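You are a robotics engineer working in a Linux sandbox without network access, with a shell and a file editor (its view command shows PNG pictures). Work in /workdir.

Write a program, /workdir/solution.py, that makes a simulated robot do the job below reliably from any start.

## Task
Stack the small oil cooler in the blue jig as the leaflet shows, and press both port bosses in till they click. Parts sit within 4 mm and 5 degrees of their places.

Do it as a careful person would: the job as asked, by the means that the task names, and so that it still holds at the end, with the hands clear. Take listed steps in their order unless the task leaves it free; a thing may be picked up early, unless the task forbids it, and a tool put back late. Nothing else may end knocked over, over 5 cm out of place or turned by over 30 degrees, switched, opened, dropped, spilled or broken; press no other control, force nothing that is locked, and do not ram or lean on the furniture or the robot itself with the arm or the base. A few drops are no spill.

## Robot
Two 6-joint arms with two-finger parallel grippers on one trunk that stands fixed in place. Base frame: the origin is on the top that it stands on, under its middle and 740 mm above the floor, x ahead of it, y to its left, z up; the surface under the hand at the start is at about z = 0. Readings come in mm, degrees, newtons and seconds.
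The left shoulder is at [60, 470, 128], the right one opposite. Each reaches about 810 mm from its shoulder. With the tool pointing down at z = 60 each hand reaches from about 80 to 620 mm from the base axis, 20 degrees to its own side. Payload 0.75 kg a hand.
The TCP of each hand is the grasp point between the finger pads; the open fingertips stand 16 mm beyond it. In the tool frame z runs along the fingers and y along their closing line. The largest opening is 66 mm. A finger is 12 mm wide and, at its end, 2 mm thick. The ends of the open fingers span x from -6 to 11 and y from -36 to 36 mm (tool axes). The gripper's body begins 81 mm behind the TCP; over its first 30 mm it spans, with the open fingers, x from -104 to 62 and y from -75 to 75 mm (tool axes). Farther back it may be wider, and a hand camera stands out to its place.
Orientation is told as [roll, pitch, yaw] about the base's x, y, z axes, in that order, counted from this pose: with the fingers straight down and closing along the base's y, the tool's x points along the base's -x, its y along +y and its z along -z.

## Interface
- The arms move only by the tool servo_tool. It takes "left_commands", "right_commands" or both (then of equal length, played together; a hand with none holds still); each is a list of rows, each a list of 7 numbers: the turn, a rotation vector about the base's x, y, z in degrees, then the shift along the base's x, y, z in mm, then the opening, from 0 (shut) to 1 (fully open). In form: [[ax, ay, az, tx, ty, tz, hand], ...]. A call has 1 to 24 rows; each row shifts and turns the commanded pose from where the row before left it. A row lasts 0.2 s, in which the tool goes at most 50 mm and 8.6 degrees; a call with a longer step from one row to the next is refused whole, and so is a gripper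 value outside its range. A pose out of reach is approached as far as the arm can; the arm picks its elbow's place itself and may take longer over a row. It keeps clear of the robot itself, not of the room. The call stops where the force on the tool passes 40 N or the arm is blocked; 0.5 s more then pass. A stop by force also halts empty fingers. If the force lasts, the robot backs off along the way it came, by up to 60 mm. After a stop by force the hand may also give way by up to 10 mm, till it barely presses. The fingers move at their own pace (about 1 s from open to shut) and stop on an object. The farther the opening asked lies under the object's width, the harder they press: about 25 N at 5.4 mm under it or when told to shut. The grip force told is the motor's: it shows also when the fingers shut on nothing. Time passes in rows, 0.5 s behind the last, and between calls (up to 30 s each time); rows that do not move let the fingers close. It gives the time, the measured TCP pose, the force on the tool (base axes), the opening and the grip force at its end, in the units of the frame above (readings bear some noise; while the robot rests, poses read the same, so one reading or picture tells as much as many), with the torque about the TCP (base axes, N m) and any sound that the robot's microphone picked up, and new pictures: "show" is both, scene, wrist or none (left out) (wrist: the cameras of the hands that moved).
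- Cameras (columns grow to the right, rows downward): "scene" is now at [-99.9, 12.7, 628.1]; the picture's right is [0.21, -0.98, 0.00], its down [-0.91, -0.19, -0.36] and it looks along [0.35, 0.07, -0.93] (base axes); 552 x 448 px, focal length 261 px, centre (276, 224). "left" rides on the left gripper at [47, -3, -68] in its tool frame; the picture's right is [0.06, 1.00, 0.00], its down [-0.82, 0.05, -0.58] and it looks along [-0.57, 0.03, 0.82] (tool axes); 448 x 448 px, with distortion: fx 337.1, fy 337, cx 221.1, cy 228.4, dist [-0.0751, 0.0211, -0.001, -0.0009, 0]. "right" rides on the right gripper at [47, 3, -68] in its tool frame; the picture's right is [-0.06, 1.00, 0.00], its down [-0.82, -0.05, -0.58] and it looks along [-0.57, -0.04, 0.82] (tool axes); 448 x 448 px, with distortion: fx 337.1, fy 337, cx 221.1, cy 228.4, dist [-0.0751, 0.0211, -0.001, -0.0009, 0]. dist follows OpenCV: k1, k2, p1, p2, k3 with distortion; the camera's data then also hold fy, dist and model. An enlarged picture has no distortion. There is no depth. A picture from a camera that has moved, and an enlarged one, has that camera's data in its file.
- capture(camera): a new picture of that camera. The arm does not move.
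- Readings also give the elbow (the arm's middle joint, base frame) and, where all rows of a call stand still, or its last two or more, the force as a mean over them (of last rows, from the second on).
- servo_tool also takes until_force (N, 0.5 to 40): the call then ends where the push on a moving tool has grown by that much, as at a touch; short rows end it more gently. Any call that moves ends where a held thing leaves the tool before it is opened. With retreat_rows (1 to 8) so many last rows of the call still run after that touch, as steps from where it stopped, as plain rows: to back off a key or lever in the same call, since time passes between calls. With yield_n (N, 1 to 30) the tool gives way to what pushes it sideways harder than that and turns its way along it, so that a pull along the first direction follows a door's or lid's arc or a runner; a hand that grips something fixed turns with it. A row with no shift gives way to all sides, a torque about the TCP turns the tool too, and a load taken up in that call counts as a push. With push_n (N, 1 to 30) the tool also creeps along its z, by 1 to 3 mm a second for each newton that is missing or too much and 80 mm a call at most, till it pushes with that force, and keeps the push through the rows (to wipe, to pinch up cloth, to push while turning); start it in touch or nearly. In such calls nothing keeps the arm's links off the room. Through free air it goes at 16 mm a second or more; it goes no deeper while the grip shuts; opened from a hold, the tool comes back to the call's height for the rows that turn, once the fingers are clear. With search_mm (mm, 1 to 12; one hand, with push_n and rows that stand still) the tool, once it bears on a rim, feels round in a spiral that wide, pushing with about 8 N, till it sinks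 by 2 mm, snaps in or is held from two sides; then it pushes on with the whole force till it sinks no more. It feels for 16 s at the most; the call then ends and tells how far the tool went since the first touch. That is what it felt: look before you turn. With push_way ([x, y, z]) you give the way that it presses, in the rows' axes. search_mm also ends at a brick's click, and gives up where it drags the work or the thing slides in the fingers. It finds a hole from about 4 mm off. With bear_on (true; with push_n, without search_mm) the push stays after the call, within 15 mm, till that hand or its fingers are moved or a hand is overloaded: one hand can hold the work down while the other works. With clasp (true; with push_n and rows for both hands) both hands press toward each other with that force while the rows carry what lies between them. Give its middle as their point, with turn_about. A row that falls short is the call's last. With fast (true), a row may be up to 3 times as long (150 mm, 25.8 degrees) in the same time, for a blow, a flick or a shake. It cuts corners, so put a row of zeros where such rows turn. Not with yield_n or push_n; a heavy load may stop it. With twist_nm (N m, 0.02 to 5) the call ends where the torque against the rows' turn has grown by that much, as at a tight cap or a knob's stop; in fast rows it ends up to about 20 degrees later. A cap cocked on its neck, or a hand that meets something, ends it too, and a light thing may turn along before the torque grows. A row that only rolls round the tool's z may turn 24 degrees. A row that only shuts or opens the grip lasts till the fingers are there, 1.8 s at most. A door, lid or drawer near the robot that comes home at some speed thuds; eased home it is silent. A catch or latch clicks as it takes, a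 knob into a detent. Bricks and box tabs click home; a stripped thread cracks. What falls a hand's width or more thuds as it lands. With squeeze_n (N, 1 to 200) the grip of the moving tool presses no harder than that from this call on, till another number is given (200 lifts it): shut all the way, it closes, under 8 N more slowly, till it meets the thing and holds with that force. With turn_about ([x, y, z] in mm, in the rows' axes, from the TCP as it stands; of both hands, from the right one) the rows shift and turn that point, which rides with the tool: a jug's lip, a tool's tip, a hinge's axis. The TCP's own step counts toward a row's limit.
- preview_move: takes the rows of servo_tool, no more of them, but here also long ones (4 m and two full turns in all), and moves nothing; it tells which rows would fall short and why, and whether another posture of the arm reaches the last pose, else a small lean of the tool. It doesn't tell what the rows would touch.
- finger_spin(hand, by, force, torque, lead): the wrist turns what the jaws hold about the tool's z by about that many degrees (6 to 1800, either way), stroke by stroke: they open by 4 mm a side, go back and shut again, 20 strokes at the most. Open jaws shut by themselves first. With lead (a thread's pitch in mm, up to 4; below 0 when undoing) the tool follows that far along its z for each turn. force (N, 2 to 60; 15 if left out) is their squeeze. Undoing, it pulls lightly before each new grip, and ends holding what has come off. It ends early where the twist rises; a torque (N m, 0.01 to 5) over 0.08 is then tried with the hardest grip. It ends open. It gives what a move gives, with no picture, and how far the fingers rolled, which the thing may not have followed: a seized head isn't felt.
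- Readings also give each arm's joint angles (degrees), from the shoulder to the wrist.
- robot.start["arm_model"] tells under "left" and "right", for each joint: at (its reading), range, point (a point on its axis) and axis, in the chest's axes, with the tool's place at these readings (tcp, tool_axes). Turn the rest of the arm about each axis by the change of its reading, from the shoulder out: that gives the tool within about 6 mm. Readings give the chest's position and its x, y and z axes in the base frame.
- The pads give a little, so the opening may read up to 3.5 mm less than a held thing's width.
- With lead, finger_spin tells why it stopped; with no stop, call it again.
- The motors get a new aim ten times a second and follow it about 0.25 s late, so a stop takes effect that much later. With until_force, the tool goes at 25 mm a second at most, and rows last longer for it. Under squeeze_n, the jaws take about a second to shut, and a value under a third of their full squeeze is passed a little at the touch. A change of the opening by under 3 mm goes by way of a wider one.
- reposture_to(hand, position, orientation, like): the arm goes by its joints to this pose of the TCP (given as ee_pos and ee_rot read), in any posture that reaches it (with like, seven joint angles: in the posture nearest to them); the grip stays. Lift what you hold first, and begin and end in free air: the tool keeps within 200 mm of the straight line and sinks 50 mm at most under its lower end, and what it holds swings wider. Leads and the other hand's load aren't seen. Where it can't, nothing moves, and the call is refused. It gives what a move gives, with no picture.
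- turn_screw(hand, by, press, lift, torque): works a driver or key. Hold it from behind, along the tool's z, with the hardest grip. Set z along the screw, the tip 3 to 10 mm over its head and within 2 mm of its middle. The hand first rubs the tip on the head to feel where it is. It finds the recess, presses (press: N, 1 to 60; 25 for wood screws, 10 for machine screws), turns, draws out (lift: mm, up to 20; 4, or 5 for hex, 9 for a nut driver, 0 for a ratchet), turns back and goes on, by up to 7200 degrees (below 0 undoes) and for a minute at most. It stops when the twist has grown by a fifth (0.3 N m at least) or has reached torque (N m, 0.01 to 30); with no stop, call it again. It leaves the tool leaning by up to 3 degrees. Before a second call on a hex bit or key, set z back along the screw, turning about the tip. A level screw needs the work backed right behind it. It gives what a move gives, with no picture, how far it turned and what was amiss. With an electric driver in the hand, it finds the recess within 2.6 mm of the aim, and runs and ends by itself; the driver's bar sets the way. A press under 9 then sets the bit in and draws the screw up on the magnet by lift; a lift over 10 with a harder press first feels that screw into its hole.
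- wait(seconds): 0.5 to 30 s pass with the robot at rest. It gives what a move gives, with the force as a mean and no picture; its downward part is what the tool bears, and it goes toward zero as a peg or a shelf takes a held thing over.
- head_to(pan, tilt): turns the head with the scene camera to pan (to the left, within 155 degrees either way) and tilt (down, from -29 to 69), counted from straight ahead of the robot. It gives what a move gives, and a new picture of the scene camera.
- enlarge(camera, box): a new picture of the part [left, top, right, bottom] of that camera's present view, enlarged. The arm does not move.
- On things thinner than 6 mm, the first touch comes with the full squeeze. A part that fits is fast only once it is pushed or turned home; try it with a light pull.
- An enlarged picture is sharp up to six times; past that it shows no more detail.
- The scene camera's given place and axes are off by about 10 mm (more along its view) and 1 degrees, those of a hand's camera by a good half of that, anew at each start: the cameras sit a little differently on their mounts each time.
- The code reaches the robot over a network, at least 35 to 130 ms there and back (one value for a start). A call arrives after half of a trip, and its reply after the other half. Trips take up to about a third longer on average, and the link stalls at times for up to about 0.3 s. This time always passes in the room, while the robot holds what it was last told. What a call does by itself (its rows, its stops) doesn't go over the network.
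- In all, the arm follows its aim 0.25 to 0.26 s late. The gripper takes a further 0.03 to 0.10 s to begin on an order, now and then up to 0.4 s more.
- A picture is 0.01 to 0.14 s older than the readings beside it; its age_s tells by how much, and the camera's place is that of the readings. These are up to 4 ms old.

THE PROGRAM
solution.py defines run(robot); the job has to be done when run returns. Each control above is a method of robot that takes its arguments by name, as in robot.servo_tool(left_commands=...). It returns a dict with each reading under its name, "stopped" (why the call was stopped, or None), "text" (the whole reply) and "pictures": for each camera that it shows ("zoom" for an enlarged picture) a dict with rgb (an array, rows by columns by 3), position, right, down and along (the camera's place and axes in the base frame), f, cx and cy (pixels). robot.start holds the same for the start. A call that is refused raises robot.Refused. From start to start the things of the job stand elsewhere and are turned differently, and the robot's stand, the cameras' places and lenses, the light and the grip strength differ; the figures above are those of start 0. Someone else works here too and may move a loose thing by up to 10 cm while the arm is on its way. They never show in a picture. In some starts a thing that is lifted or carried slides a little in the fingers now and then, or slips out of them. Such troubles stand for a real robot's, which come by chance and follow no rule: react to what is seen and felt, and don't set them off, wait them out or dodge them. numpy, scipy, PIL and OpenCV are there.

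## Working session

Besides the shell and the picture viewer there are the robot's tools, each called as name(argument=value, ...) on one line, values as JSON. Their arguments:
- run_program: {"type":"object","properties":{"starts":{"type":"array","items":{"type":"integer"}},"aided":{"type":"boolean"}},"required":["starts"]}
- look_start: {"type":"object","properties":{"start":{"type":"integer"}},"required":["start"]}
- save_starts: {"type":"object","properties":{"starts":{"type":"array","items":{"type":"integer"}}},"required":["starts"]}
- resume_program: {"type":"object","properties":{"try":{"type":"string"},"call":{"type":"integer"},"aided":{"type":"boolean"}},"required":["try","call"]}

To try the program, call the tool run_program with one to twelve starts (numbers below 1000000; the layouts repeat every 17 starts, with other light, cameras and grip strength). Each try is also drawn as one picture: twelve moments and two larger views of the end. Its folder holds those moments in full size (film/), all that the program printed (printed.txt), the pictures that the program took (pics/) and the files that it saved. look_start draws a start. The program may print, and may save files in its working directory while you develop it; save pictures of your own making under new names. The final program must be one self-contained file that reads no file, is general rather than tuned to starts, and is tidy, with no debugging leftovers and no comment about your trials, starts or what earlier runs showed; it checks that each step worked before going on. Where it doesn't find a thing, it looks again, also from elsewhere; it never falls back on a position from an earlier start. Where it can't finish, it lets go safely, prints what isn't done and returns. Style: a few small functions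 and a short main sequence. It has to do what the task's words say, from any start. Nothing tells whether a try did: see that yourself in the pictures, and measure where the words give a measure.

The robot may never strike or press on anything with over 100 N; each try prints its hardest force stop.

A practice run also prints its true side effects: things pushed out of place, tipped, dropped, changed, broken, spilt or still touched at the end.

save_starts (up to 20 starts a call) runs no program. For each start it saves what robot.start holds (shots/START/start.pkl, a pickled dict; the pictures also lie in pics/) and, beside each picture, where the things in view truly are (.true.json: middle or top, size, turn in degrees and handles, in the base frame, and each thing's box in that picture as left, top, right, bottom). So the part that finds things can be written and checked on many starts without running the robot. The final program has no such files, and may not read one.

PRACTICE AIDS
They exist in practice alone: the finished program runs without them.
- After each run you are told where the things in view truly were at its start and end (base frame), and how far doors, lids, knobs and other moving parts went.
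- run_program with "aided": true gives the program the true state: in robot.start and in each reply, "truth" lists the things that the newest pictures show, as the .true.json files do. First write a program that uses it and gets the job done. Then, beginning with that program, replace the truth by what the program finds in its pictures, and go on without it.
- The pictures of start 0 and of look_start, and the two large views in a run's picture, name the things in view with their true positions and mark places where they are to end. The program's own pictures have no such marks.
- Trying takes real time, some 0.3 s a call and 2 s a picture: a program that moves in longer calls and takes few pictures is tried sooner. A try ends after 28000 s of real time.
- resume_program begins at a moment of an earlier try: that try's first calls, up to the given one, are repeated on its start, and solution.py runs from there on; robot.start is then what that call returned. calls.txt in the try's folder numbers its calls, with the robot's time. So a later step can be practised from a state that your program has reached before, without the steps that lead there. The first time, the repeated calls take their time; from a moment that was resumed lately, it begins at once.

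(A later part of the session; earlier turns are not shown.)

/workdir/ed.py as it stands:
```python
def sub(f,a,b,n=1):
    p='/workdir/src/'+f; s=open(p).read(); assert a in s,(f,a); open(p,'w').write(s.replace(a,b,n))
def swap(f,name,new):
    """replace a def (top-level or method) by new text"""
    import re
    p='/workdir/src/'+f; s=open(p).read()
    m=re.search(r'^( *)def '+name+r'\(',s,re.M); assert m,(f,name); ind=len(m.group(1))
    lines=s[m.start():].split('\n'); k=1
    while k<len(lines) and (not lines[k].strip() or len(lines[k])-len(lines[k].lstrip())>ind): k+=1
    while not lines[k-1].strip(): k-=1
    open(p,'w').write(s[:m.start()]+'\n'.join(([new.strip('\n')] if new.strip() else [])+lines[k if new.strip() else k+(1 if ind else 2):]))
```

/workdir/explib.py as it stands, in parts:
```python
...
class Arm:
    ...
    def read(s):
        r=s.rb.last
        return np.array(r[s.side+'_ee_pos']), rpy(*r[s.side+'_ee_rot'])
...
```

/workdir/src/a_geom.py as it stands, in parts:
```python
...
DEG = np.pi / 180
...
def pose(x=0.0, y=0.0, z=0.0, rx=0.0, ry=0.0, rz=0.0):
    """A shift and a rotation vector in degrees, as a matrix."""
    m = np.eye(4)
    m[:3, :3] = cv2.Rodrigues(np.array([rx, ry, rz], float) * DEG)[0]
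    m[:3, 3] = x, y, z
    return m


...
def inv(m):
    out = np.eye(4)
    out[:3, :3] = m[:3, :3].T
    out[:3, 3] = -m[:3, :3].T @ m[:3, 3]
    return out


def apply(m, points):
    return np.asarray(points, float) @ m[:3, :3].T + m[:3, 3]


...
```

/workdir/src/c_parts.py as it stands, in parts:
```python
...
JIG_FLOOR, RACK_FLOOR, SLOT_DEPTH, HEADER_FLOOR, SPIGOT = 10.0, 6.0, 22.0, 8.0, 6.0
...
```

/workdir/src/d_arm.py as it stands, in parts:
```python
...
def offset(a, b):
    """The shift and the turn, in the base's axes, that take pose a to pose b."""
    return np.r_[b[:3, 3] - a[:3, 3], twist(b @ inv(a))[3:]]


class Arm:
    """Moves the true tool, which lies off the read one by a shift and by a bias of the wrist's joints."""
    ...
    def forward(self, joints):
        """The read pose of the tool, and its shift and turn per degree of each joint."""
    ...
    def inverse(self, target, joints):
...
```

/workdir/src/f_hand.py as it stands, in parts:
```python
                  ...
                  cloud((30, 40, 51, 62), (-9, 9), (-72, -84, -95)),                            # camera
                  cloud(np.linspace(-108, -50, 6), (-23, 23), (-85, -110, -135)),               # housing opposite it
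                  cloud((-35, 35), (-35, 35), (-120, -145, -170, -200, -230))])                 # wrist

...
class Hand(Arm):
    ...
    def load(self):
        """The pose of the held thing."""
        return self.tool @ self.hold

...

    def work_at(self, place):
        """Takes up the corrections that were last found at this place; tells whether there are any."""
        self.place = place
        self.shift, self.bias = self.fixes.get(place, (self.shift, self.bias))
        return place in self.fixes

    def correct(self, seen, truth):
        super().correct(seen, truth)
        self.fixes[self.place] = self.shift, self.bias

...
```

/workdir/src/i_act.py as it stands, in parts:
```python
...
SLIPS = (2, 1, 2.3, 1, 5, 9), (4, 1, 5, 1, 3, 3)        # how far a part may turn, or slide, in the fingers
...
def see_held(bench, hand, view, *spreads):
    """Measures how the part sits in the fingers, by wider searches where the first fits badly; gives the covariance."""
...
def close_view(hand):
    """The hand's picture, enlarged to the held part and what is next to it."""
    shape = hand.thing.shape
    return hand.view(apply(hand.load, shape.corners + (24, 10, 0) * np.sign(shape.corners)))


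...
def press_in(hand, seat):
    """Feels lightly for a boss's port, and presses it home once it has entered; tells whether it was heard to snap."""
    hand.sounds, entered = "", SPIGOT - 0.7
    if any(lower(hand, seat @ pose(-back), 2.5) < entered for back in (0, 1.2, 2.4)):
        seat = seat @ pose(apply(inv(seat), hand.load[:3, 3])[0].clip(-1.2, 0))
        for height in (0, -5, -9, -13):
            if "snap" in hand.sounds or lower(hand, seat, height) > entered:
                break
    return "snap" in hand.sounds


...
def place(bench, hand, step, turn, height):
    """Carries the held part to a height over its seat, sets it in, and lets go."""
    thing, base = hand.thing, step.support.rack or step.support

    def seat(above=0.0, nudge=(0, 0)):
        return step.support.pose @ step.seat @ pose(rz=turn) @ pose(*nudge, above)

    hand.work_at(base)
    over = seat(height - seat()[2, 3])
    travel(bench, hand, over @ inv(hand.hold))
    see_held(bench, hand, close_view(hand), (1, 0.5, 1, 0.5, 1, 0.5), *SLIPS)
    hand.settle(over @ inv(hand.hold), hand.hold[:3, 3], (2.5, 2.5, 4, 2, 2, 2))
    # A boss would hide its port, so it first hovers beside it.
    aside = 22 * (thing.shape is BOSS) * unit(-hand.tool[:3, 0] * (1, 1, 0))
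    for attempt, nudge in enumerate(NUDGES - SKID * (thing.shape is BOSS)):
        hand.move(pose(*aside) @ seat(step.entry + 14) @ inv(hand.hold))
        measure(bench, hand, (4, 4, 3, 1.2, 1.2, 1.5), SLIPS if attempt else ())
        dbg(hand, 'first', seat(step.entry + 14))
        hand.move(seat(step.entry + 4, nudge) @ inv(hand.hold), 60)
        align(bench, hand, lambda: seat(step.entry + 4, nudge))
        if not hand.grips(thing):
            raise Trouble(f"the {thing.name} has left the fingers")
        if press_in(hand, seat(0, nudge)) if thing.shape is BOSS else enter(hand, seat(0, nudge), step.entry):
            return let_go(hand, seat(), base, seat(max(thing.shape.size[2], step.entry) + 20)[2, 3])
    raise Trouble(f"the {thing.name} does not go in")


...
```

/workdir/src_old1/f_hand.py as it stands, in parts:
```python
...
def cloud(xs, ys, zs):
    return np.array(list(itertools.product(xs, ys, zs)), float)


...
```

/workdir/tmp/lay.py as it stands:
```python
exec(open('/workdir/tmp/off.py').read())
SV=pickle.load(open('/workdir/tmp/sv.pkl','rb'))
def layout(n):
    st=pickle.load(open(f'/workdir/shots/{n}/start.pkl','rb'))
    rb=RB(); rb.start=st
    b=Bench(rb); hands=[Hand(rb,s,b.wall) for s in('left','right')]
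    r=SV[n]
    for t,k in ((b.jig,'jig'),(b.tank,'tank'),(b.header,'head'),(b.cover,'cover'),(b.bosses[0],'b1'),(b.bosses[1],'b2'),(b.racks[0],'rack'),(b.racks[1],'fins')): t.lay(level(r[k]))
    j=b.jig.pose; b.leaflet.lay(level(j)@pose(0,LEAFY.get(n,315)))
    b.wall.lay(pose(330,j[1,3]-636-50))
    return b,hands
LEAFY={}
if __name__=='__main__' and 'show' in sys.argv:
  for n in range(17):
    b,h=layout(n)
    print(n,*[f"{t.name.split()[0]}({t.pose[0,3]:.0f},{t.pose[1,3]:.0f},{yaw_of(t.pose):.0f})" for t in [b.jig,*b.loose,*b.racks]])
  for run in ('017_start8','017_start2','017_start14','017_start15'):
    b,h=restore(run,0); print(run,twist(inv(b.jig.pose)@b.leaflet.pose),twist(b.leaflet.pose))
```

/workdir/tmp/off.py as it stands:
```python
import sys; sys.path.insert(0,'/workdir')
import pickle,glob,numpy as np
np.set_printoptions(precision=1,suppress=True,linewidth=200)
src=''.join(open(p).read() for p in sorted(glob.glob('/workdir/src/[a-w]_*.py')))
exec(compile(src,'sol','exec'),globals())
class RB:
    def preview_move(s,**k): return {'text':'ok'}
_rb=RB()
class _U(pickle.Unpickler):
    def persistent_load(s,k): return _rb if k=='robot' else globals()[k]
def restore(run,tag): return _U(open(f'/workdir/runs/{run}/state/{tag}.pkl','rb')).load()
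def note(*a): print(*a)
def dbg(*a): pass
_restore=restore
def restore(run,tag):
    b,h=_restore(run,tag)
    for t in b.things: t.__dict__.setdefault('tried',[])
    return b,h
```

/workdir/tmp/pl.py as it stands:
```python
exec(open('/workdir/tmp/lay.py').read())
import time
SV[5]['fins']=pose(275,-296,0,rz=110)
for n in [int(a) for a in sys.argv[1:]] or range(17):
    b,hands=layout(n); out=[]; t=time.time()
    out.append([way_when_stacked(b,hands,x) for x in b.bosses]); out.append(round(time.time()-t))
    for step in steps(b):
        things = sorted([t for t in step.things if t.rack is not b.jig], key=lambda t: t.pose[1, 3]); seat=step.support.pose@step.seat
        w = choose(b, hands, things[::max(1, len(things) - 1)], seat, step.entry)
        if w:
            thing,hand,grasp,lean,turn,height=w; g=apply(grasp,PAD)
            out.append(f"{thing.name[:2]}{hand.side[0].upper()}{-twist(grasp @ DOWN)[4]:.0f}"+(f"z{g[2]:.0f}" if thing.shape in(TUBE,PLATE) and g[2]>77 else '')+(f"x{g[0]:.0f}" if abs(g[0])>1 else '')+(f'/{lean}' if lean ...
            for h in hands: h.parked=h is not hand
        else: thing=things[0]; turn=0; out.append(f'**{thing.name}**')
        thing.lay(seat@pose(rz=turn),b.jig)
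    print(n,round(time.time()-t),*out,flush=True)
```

```bash
cd /workdir && cat > tmp/sag3.py <<'EOF'
exec(open('/workdir/tmp/off.py').read())
np.set_printoptions(precision=2)
out=pickle.load(open('tmp/sag.pkl','rb'))
for (d,side),X in out.items():
    if len(X)<50: continue
    L=pickle.load(open(f'runs/{d}/log.pkl','rb')); rb=RB(); rb.start=L[0][2]; a=Arm(rb,side)
    A=[];y=[]
    for x in X:
        m,J=a.forward(x[-6:]); Ji=np.linalg.inv(J); p=apply(m,(0,0,-130))-m[:3,3]
        Jz=J[2]+np.cross(J[3:].T*DEG,p)[:,2]
        for j in range(6):
            if x[6+j]: e=np.eye(6)[j]; A.append(np.r_[Ji[j],e*x[6+j],(e*Jz[j])[1:5]]); y.append((x[j],j))
    A=np.array(A); y,jj=np.array(y).T; ok=np.ones(len(y),bool)
    for _ in range(4):
        c=np.linalg.lstsq(A[ok],y[ok],rcond=None)[0]; e=y-A@c; ok=abs(e)<3.5*e[ok].std()
    print(d,side[0],'delta',c[:6],'band',c[6:12],'k',c[12:],'sd',np.array([e[ok&(jj==j)].std() for j in range(6)]),round(ok.mean(),2))
    if d=='033_start27': print(L[0][2][side+'_ee_pos'],L[0][2][side+'_ee_rot'])
EOF
python3 tmp/sag3.py
```

```text
033_start17 l delta [ 1.93 -1.06 -3.27  0.64 -0.36  0.44] band [ 0.12  0.82  0.14  0.08 -0.06 -0.05] k [ 0.09  0.05 -4.3   0.71] sd [0.28 0.81 0.91 0.46 0.91 0.56] 1.0
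033_start17 r delta [-0.19  0.11 -3.85 -0.66  0.07  0.01] band [0.23 1.01 0.35 0.08 0.23 0.1 ] k [ 0.13  0.04 -0.21  0.36] sd [0.19 0.28 0.2  0.25 0.21 0.19] 1.0
033_start20 l delta [ 2.57  1.33 -5.55  0.58 -1.01  0.35] band [0.04 0.83 0.54 0.09 0.22 0.03] k [0.09 0.07 1.51 2.57] sd [0.4  0.36 0.5  0.32 0.51 0.44] 0.99
033_start20 r delta [ 0.73 -0.2  -8.67 -0.58 -0.93 -0.17] band [0.08 1.02 0.47 0.08 0.28 0.06] k [0.13 0.06 0.23 1.16] sd [0.37 0.32 0.3  0.15 0.37 0.26] 0.97
033_start23 l delta [ 2.2  -2.06 -5.9   0.47 -0.99  0.42] band [0.09 0.98 0.35 0.06 0.35 0.16] k [ 0.14 -0.01 -0.02  0.84] sd [0.12 0.34 0.28 0.18 0.43 0.25] 1.0
033_start27 l delta [ 2.87 -1.79 -4.49  0.46 -0.51  0.57] band [0.15 0.87 0.38 0.07 0.34 0.16] k [ 0.16 -0.03 -1.65  0.26] sd [0.36 0.4  0.33 0.31 0.4  0.32] 0.97
[340.1, 244.1, 218.9] [0.4, 0.4, 0.0]
033_start27 r delta [ 1.    1.83 -9.   -0.5  -0.88 -0.44] band [0.1  0.8  0.37 0.07 0.25 0.1 ] k [0.11 0.05 4.01 0.67] sd [0.16 0.38 0.3  0.16 0.36 0.2 ] 1.0
[288.2, -33.6, 259.2] [-0.7, 0.3, 0.1]
033_start28 l delta [ 0.89 -0.84 -4.2   0.5  -0.41  0.25] band [0.21 0.77 0.46 0.07 0.34 0.08] k [ 0.12  0.05 -3.94  0.3 ] sd [0.24 0.26 0.31 0.32 0.42 0.27] 0.98
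033_start28 r delta [ 0.73 -0.14 -8.02 -0.66 -1.08 -0.39] band [0.09 0.83 0.34 0.16 0.34 0.1 ] k [ 0.07  0.08 -3.45 -0.48] sd [0.16 0.43 0.27 0.27 0.39 0.27] 0.97
033_start32 l delta [ 2.16 -0.37 -3.44  0.49 -0.68  0.13] band [0.07 0.93 0.33 0.09 0.3  0.07] k [ 0.15  0.   -0.33  1.15] sd [0.15 0.26 0.29 0.19 0.32 0.29] 0.99
033_start32 r delta [  0.25  -2.72 -10.35  -1.1   -0.79  -0.  ] band [0.11 0.94 0.34 0.23 0.25 0.27] k [0.09 0.18 7.96 2.27] sd [0.52 0.46 0.55 0.83 0.55 0.54] 1.0
```

```bash
cd /workdir && python3 - <<'EOF'
import pickle
L=pickle.load(open('/workdir/runs/033_start27/log.pkl','rb'))
for k in (1,2):
    n,kw,r=L[k]; print(k,n,list(r.keys())); print(r['text'][:1500]); print()
print([k for k in L[0][2].keys()])
import collections
c=collections.Counter()
for n,kw,r in L:
    for l in r.get('text','').split('\n'):
        if ':' not in l[:22]: c[''.join(ch for ch in l[:60] if not ch.isdigit())]+=1
print(c.most_common(20))
EOF
```

```text
1 preview_move ['stopped', 'text', 'every row is in reach', 'pictures', 'real']
every row is in reach

2 servo_tool ['stopped', 'text', 'time', 'left_ee_pos', 'left_ee_rot', 'left_wrist_force', 'left_torque', 'left_finger_gap', 'left_grip_force', 'left_joint angles', 'left_elbow', 'right_ee_pos', 'right_ee_rot', 'right_wrist_force', 'right_torque', 'right_finger_gap', 'right_grip_force', 'right_joint angles', 'right_elbow', "left joints allow a turn about the tool's z of", 'chest position', 'chest axes', 'head pan, tilt', 'pictures', 'real']
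time: 3.8
left_ee_pos: [319.5, 452.2, 262.9]
left_ee_rot: [-0.7, 14.9, 0.1]
left_wrist_force: [3.2, -1.0, 1.7]
left_torque: [0.0, 0.08, -0.03]
left_finger_gap: 66.2
left_grip_force: 0.0
left_joint angles: [2.8, -8.9, 0.0, 94.7, 1.5, 109.1, 3.3]
left_elbow: [71.5, 466.7, 433.0]
right_ee_pos: [287.8, -34.7, 260.3]
right_ee_rot: [-0.9, 0.4, 0.1]
right_wrist_force: [-3.2, -7.1, -4.4]
right_torque: [0.09, -0.08, -0.04]
right_finger_gap: 65.8
right_grip_force: 0.0
right_joint angles: [62.4, 34.5, 0.0, 32.2, 0.0, 114.3, 62.2]
right_elbow: [159.3, -277.1, 341.6]
left joints allow a turn about the tool's z of: [170.0, -170.0]
chest position: [0.0, 0.2, 128.0]
chest axes: [[1.0, 0.0, 0.0], [0.0, 1.0, 0.0], [0.0, 0.0, 1.0]]
head pan, tilt: [1.9, 68.8]

['stopped', 'text', 'time', 'left_ee_pos', 'left_ee_rot', 'left_wrist_force', 'left_torque', 'left_finger_gap', 'left_grip_force', 'left_joint angles', 'left_elbow', 'right_ee_pos', 'right_ee_rot', 'right_wrist_force', 'right_torque', 'right_finger_gap', 'right_grip_force', 'right_joint angles', 'right_elbow', 'chest position', 'chest axes', 'head pan, tilt', 'pictures', 'arm_model']
[("left joints allow a turn about the tool's z of: [., -", 217), ("right joints allow a turn about the tool's z of: [., -", 208), ('every row is in reach', 136), ('. times; it has an f, cx and cy of its own', 117), ('taken', 79), ("left joints allow a turn about the tool's z of: [., -.", 22), ('left hand would fall short: row  (row : the arm would meet', 2), ('left hand would fall short: row , ,  (row : the arm woul', 1)]
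```

```bash
cd /workdir && cat > tmp/sag4.py <<'EOF'
exec(open('/workdir/tmp/off.py').read())
np.set_printoptions(precision=1)
E=[]
for d in sorted(glob.glob('runs/033_start*')+glob.glob('runs/028_start*')):
    L=pickle.load(open(d+'/log.pkl','rb')); rb=RB(); rb.start=L[0][2]
    lines=open(d+'/log.txt').read().split('\n')
    lifted=[int(l.split()[0]) for l in lines if ' lifted ' in l]; hover=[int(l.split()[0]) for l in lines if ' hover ' in l or ' first ' in l]
    for side in ('left','right'):
        a=Arm(rb,side); aim=a.aim; S={}
        for k,(n,kw,r) in enumerate(L):
            if n!='servo_tool' or side+'_commands' not in kw: continue
            aims=[]
            for row in kw[side+'_commands']:
                m=pose(0,0,0,*row[:3])@aim; m[:3,3]=aim[:3,3]+row[3:6]; aim=m; aims.append(m)
            a.note(r)
            if r['stopped'] or 'out of reach' in r['text']: aim=a.forward(a.joints)[0]; continue
            if len(aims)<4 or abs(offset(aims[-2],aims[-3])).max()>1e-6: continue
            q2,q1=a.inverse(aims[-2],a.joints),a.inverse(aims[-1],a.joints); bw=(q2-q1)/.6
            S[k]=(q2-a.joints-bw,a.forward(a.joints)[1],(q1-0.4*bw)-a.joints,a.joints)
        ks=np.array(sorted(S)); prev=None
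        for k in lifted:
            if k not in S: continue
            j=k+1
            while j<len(L) and L[j][0]!='servo_tool': j+=1
            while j<len(L) and L[j][0]=='servo_tool': j+=1
            if j-1 not in S or L[j][0]!='enlarge': continue
            s,J=S[j-1][:2]; h=[x for x in hover if x>j][:2]
            ff=np.zeros(6); ff[1]=0.15*(J[2,1]-S[k][1][2,1])
            if prev is not None: E.append(np.r_[(J@(S[k][0]-s))[:3],(J@(S[k][0]+ff-s))[:3],(J@(prev-s))[:3]])
            if h: prev=np.mean([S[x][0] for x in ks[ks<=h[-1]][-2:]],0)
E=np.array(E); print(len(E))
for i,n in enumerate(('pick','pick+ff','prev jig')): print(n,'z',np.percentile(E[:,3*i+2],[0,2,10,50,90,98,100]),'xy',np.percentile(np.hypot(E[:,3*i],E[:,3*i+1]),[50,90,100]))
EOF
python3 tmp/sag4.py
```

```text
191
pick z [-21.1 -17.  -12.2  -6.9  -2.6   0.5   4.8] xy [ 4.1  7.1 11.4]
pick+ff z [-16.  -10.9  -7.5  -2.6   1.6   3.5   4.7] xy [ 3.7  6.7 11.5]
prev jig z [-5.3 -4.9 -1.9  0.9  3.7  5.   6.1] xy [1.4 2.5 5.6]
```

```bash
cd /workdir && cat > tmp/e.py <<'EOF'
from ed import *
swap('f_hand.py','work_at','''    def work_at(self, place):
        """Takes up the corrections and the sag that were last found at this place; tells whether there are any."""
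        self.place = place
        if place in self.fixes:
            self.shift, self.bias, self.friction[:, 0] = self.fixes[place]
        return place in self.fixes''')
sub('f_hand.py','self.fixes[self.place] = self.shift, self.bias','self.fixes[self.place] = self.shift, self.bias, self.friction[:, 0].copy()')
sub('f_hand.py','''                  cloud(np.linspace(-108, -50, 6), (-23, 23), (-85, -110, -135)),               # housing opposite it
                  cloud((-35, 35), (-35, 35), (-120, -145, -170, -200, -230))])                 # wrist''','''                  cloud(np.linspace(-108, -50, 6), (-23, 0, 23), (-85, -110, -135)),            # housing opposite it
                  cloud((-35, 0, 35), (-35, 0, 35), np.linspace(-120, -240, 7))])               # wrist''')
sub('i_act.py','''    hand.sounds, entered = "", SPIGOT - 0.7
''','''    entered = SPIGOT - 0.7
''')
sub('i_act.py','''    hand.work_at(base)
    over = seat''','''    hand.work_at(base)
    hand.sounds = ""
    over = seat''')
sub('i_act.py','''    see_held(bench, hand, close_view(hand), (1, 0.5, 1, 0.5, 1, 0.5), *SLIPS)
''','''    dbg(hand, 'over', over)
    see_held(bench, hand, close_view(hand), (1, 0.5, 1, 0.5, 1, 0.5), *SLIPS)
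''')
EOF
PYTHONPATH=. python3 tmp/e.py && python3 build.py x_dbg && python3 - <<'EOF'
s=open('/workdir/tmp/off.py').read()
s=s.replace("    for t in b.things: t.__dict__.setdefault('tried',[])\n","    for t in b.things: t.__dict__.setdefault('tried',[])\n    for x in h: x.fixes={k:(*v,np.zeros(6))[:3] for k,v in x.fixes.items()}\n")
open('/workdir/tmp/off.py','w').write(s)
EOF
timeout 550 python3 tmp/pl.py 3 6 14 2 | cut -c1-250; cat dg.py
```

```text
import sys,glob,re
def digest(d,full):
    out=[]; cur=None; t0=0
    for l in open(d+'/log.txt'):
        w=l.split()
        if len(w)<2: 
            continue
        if w[1]=='==':
            name=re.sub(r' ?(strip|plate|tank)','',' '.join(w[2:]).split('[')[0]).replace(' left ','L').replace(' right ','R').replace('.0','').replace(' ','').replace('-0','0')
            cur=[name,0,'']; out.append(cur)
        elif w[1]=='first' and cur: cur[1]+=1
        elif 'placed' in w and cur:
            i=w.index('placed'); v=[float(x) for x in re.findall(r'-?\d+\.?\d*',' '.join(w[i+1:]))]
            if v[0]<0.6 or abs(v[1])>1.6 or abs(v[2])>2.5 or full: cur[2]+=f'<{v[0]:.2f} {v[1]:.1f} {v[2]:.1f}>'
        elif w[1]=='!!':
            s=' '.join(w[2:])
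            if s.startswith('heard'): s=s[7:]
            out.append([f'\n   !!{w[0]} '+s[:110] if s!='snap' else 'snap',0,''])
        elif w[1] in('recovered','ALL','cpu') or 'Trouble' in l[:30] or 'Error' in w[0] or 'Refused' in w[0] or (w[1]=='missing' and len(w[2])>2): out.append(['\n   '+l.strip()[:200] if w[1] not in('cpu','ALL') else ' '.join(w),0,''])
    print(d.split('/')[-1],' '.join(n+(f'x{k}' if k>1 else '')+s for n,k,s in out))
full='full' in sys.argv
for a in sys.argv[1:]:
    for d in sorted(glob.glob(f'/workdir/runs/{a}*'),key=lambda d:(d.split('_')[0],int(d.split('start')[-1]))): digest(d,full)
Traceback (most recent call last):
  File "/workdir/tmp/pl.py", line 11, in <module>
    thing,hand,grasp,lean,turn,height=w; g=apply(grasp,PAD)
    ^^^^^^^^^^^^^^^^^^^^^^^^^^^^^^^^^
ValueError: too many values to unpack (expected 6)
```

```bash
cd /workdir && sed -i 's/thing,hand,grasp,lean,turn,height=w/thing,hand,grasp,pitch,lean,turn,height=w/' tmp/pl.py && (timeout 560 python3 tmp/pl.py 0 1 2 3 4 5 6 7 8 > tmp/p1.txt & timeout 560 python3 tmp/pl.py 9 10 11 12 13 14 15 16 > tmp/p2.txt; wait); cat tmp/p1.txt tmp/p2.txt | cut -c1-250
```

```text
0 42 [True, True] 10 loL-10 tuL10 tuL10 tuL10 tuL10 tuL-0 tuL-0 siL20 siL-0 fiR10 fiR10 fiR10 fiR-0 fiR-0 fiR-0 fiR-0 heR-0 upR-0 boR10 boL-0
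1 39 [True, True] 9 loL-0 tuL-0 tuL10 tuL10 tuL-0 tuL-0 tuL-0 siL20z91 siL-0 fiR-20 fiR10 fiR10 fiR10 fiR-0 fiR-0 fiR-0 heR-0 upR-0 boL10 boL-20
2 39 [True, True] 13 loL-0 tuL10 tuL20 tuL10 tuL10 tuL10 tuL-0 siR30 siL-0 fiR10 fiR-0 fiR-0 fiR-0 fiR20 fiR-0 fiR20 heR-10 upR-0 boR20 boL-0
3 37 [True, True] 8 loL-0 tuL10 tuL10 tuL10 tuL10 tuL-0 tuL-0 siL20 siL-0 fiR10 fiR10 fiR10 fiR-0 fiR-0 fiR-0 fiR-0 heR-0 upR-0 boL-20 boL-10
4 25 [True, False] 4 loL-0 tuL10 tuL20 tuL10 tuL10 tuL10 tuL-0 siL30z91 siL10 fiR10 fiR-0 fiR-0 fiR-0 fiR10 fiR-0 fiR-0 heR-10 upR-0 boL20 **boss 2**
5 36 [True, True] 8 loL-0 tuL-0 tuL10 tuL10 tuL-0 tuL-0 tuL-0 siL10 siL-0 fiR-20 fiR10 fiR10 fiR10 fiR10 fiR-0 fiR-0 heR-0x-22 upR10 boL10 boL-10
6 37 [True, True] 11 loL-10 tuL10 tuL20 tuL20 tuL10 tuL10 tuL-0 siL30z91 siL-0 fiR10 fiR-0 fiR-0 fiR-0 fiR-0 fiR-0 fiR-0 heR-0 upR-0x-18 boR-0 boL-0
7 32 [True, False] 6 loL-0 tuL-0 tuL-0 tuL-0 tuL-0 tuL-0 tuL-0 siL-0 siL-0 fiL30 fiR-20 fiR20 fiR10 fiR10 fiR10 fiR-0 heR-0x-22 upR10 boL-0 **boss 2**
8 37 [True, True] 9 loL-0 tuL10 tuL10 tuL10 tuL10 tuL-0 tuL-0 siL20 siL-0 fiR10 fiR10 fiR10 fiR10 fiR-0 fiR-0 fiR-0 heR-0 upR-0 boL10 boL-0
9 46 [True, True] 11 loL-0 tuL10 tuL10 tuL10 tuL10 tuL-0 tuL-0 siL20 siL-0 fiR-10 fiR10 fiR10 fiR10 fiR-0 fiR-0 fiR-0 heR-0 upR-0 boR10 boL-0
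10 37 [True, True] 11 loL-0 tuL-0 tuL10 tuL10 tuL-0 tuL-0 tuL-0 siL20 siL10 fiR10 fiR10 fiR10 fiR-0 fiR-0 fiR10 fiR20 heR-0 upR10x-18 boL-10 boL-10
11 42 [True, True] 14 loL-10 tuL-0 tuL10 tuL10 tuL-0 tuL-0 tuL-0 siL20 siL10z91 fiR10 fiR10 fiR10 fiR-0 fiR-0 fiR-0 fiR10 heR-0 upR-0 boL10 boL-0
12 41 [True, True] 11 loR-0 tuL-0 tuL10 tuL10 tuL-0 tuL-0 tuL-0 siL10 siL-0 fiR-20 fiR10 fiR10 fiR10 fiR-0 fiR-0 fiR-0 heR-0 upR-10 boL10 boL-0
13 38 [True, True] 11 loL-0 tuL10 tuL20 tuL10 tuL10 tuL10 tuL-0 siL30z106 siL-0 fiR10 fiR-0 fiR-0 fiR-0 fiR-0 fiR-0 fiR-0 heR10 upR-0 boR20 boL-0
14 39 [True, True] 11 loL10x-22 tuR30 tuR30 tuL30 tuL30 tuL20 tuL20 siR20 siL20 fiR-0 fiR-0 fiR-0 fiR-0 fiR-0 fiR-0 fiR-0 heR-0 upR-0 boR10 boL20
15 42 [True, True] 11 loL-0 tuL10 tuL10 tuL10 tuL10 tuL-0 tuL-0 siL20 siL-0 fiR10 fiR10 fiR10 fiR-0 fiR-0 fiR-0 fiR-0 heR-0 upR-10 boR10 boL-0
16 44 [True, True] 13 loL-0 tuL20 tuL20 tuL20 tuL20 tuL10 tuL10 siR30 siL10 fiR-0 fiR-0 fiR-0 fiR-0 fiR-0 fiR-0 fiR-0 heR-0 upR-0 boR20 boL10
```

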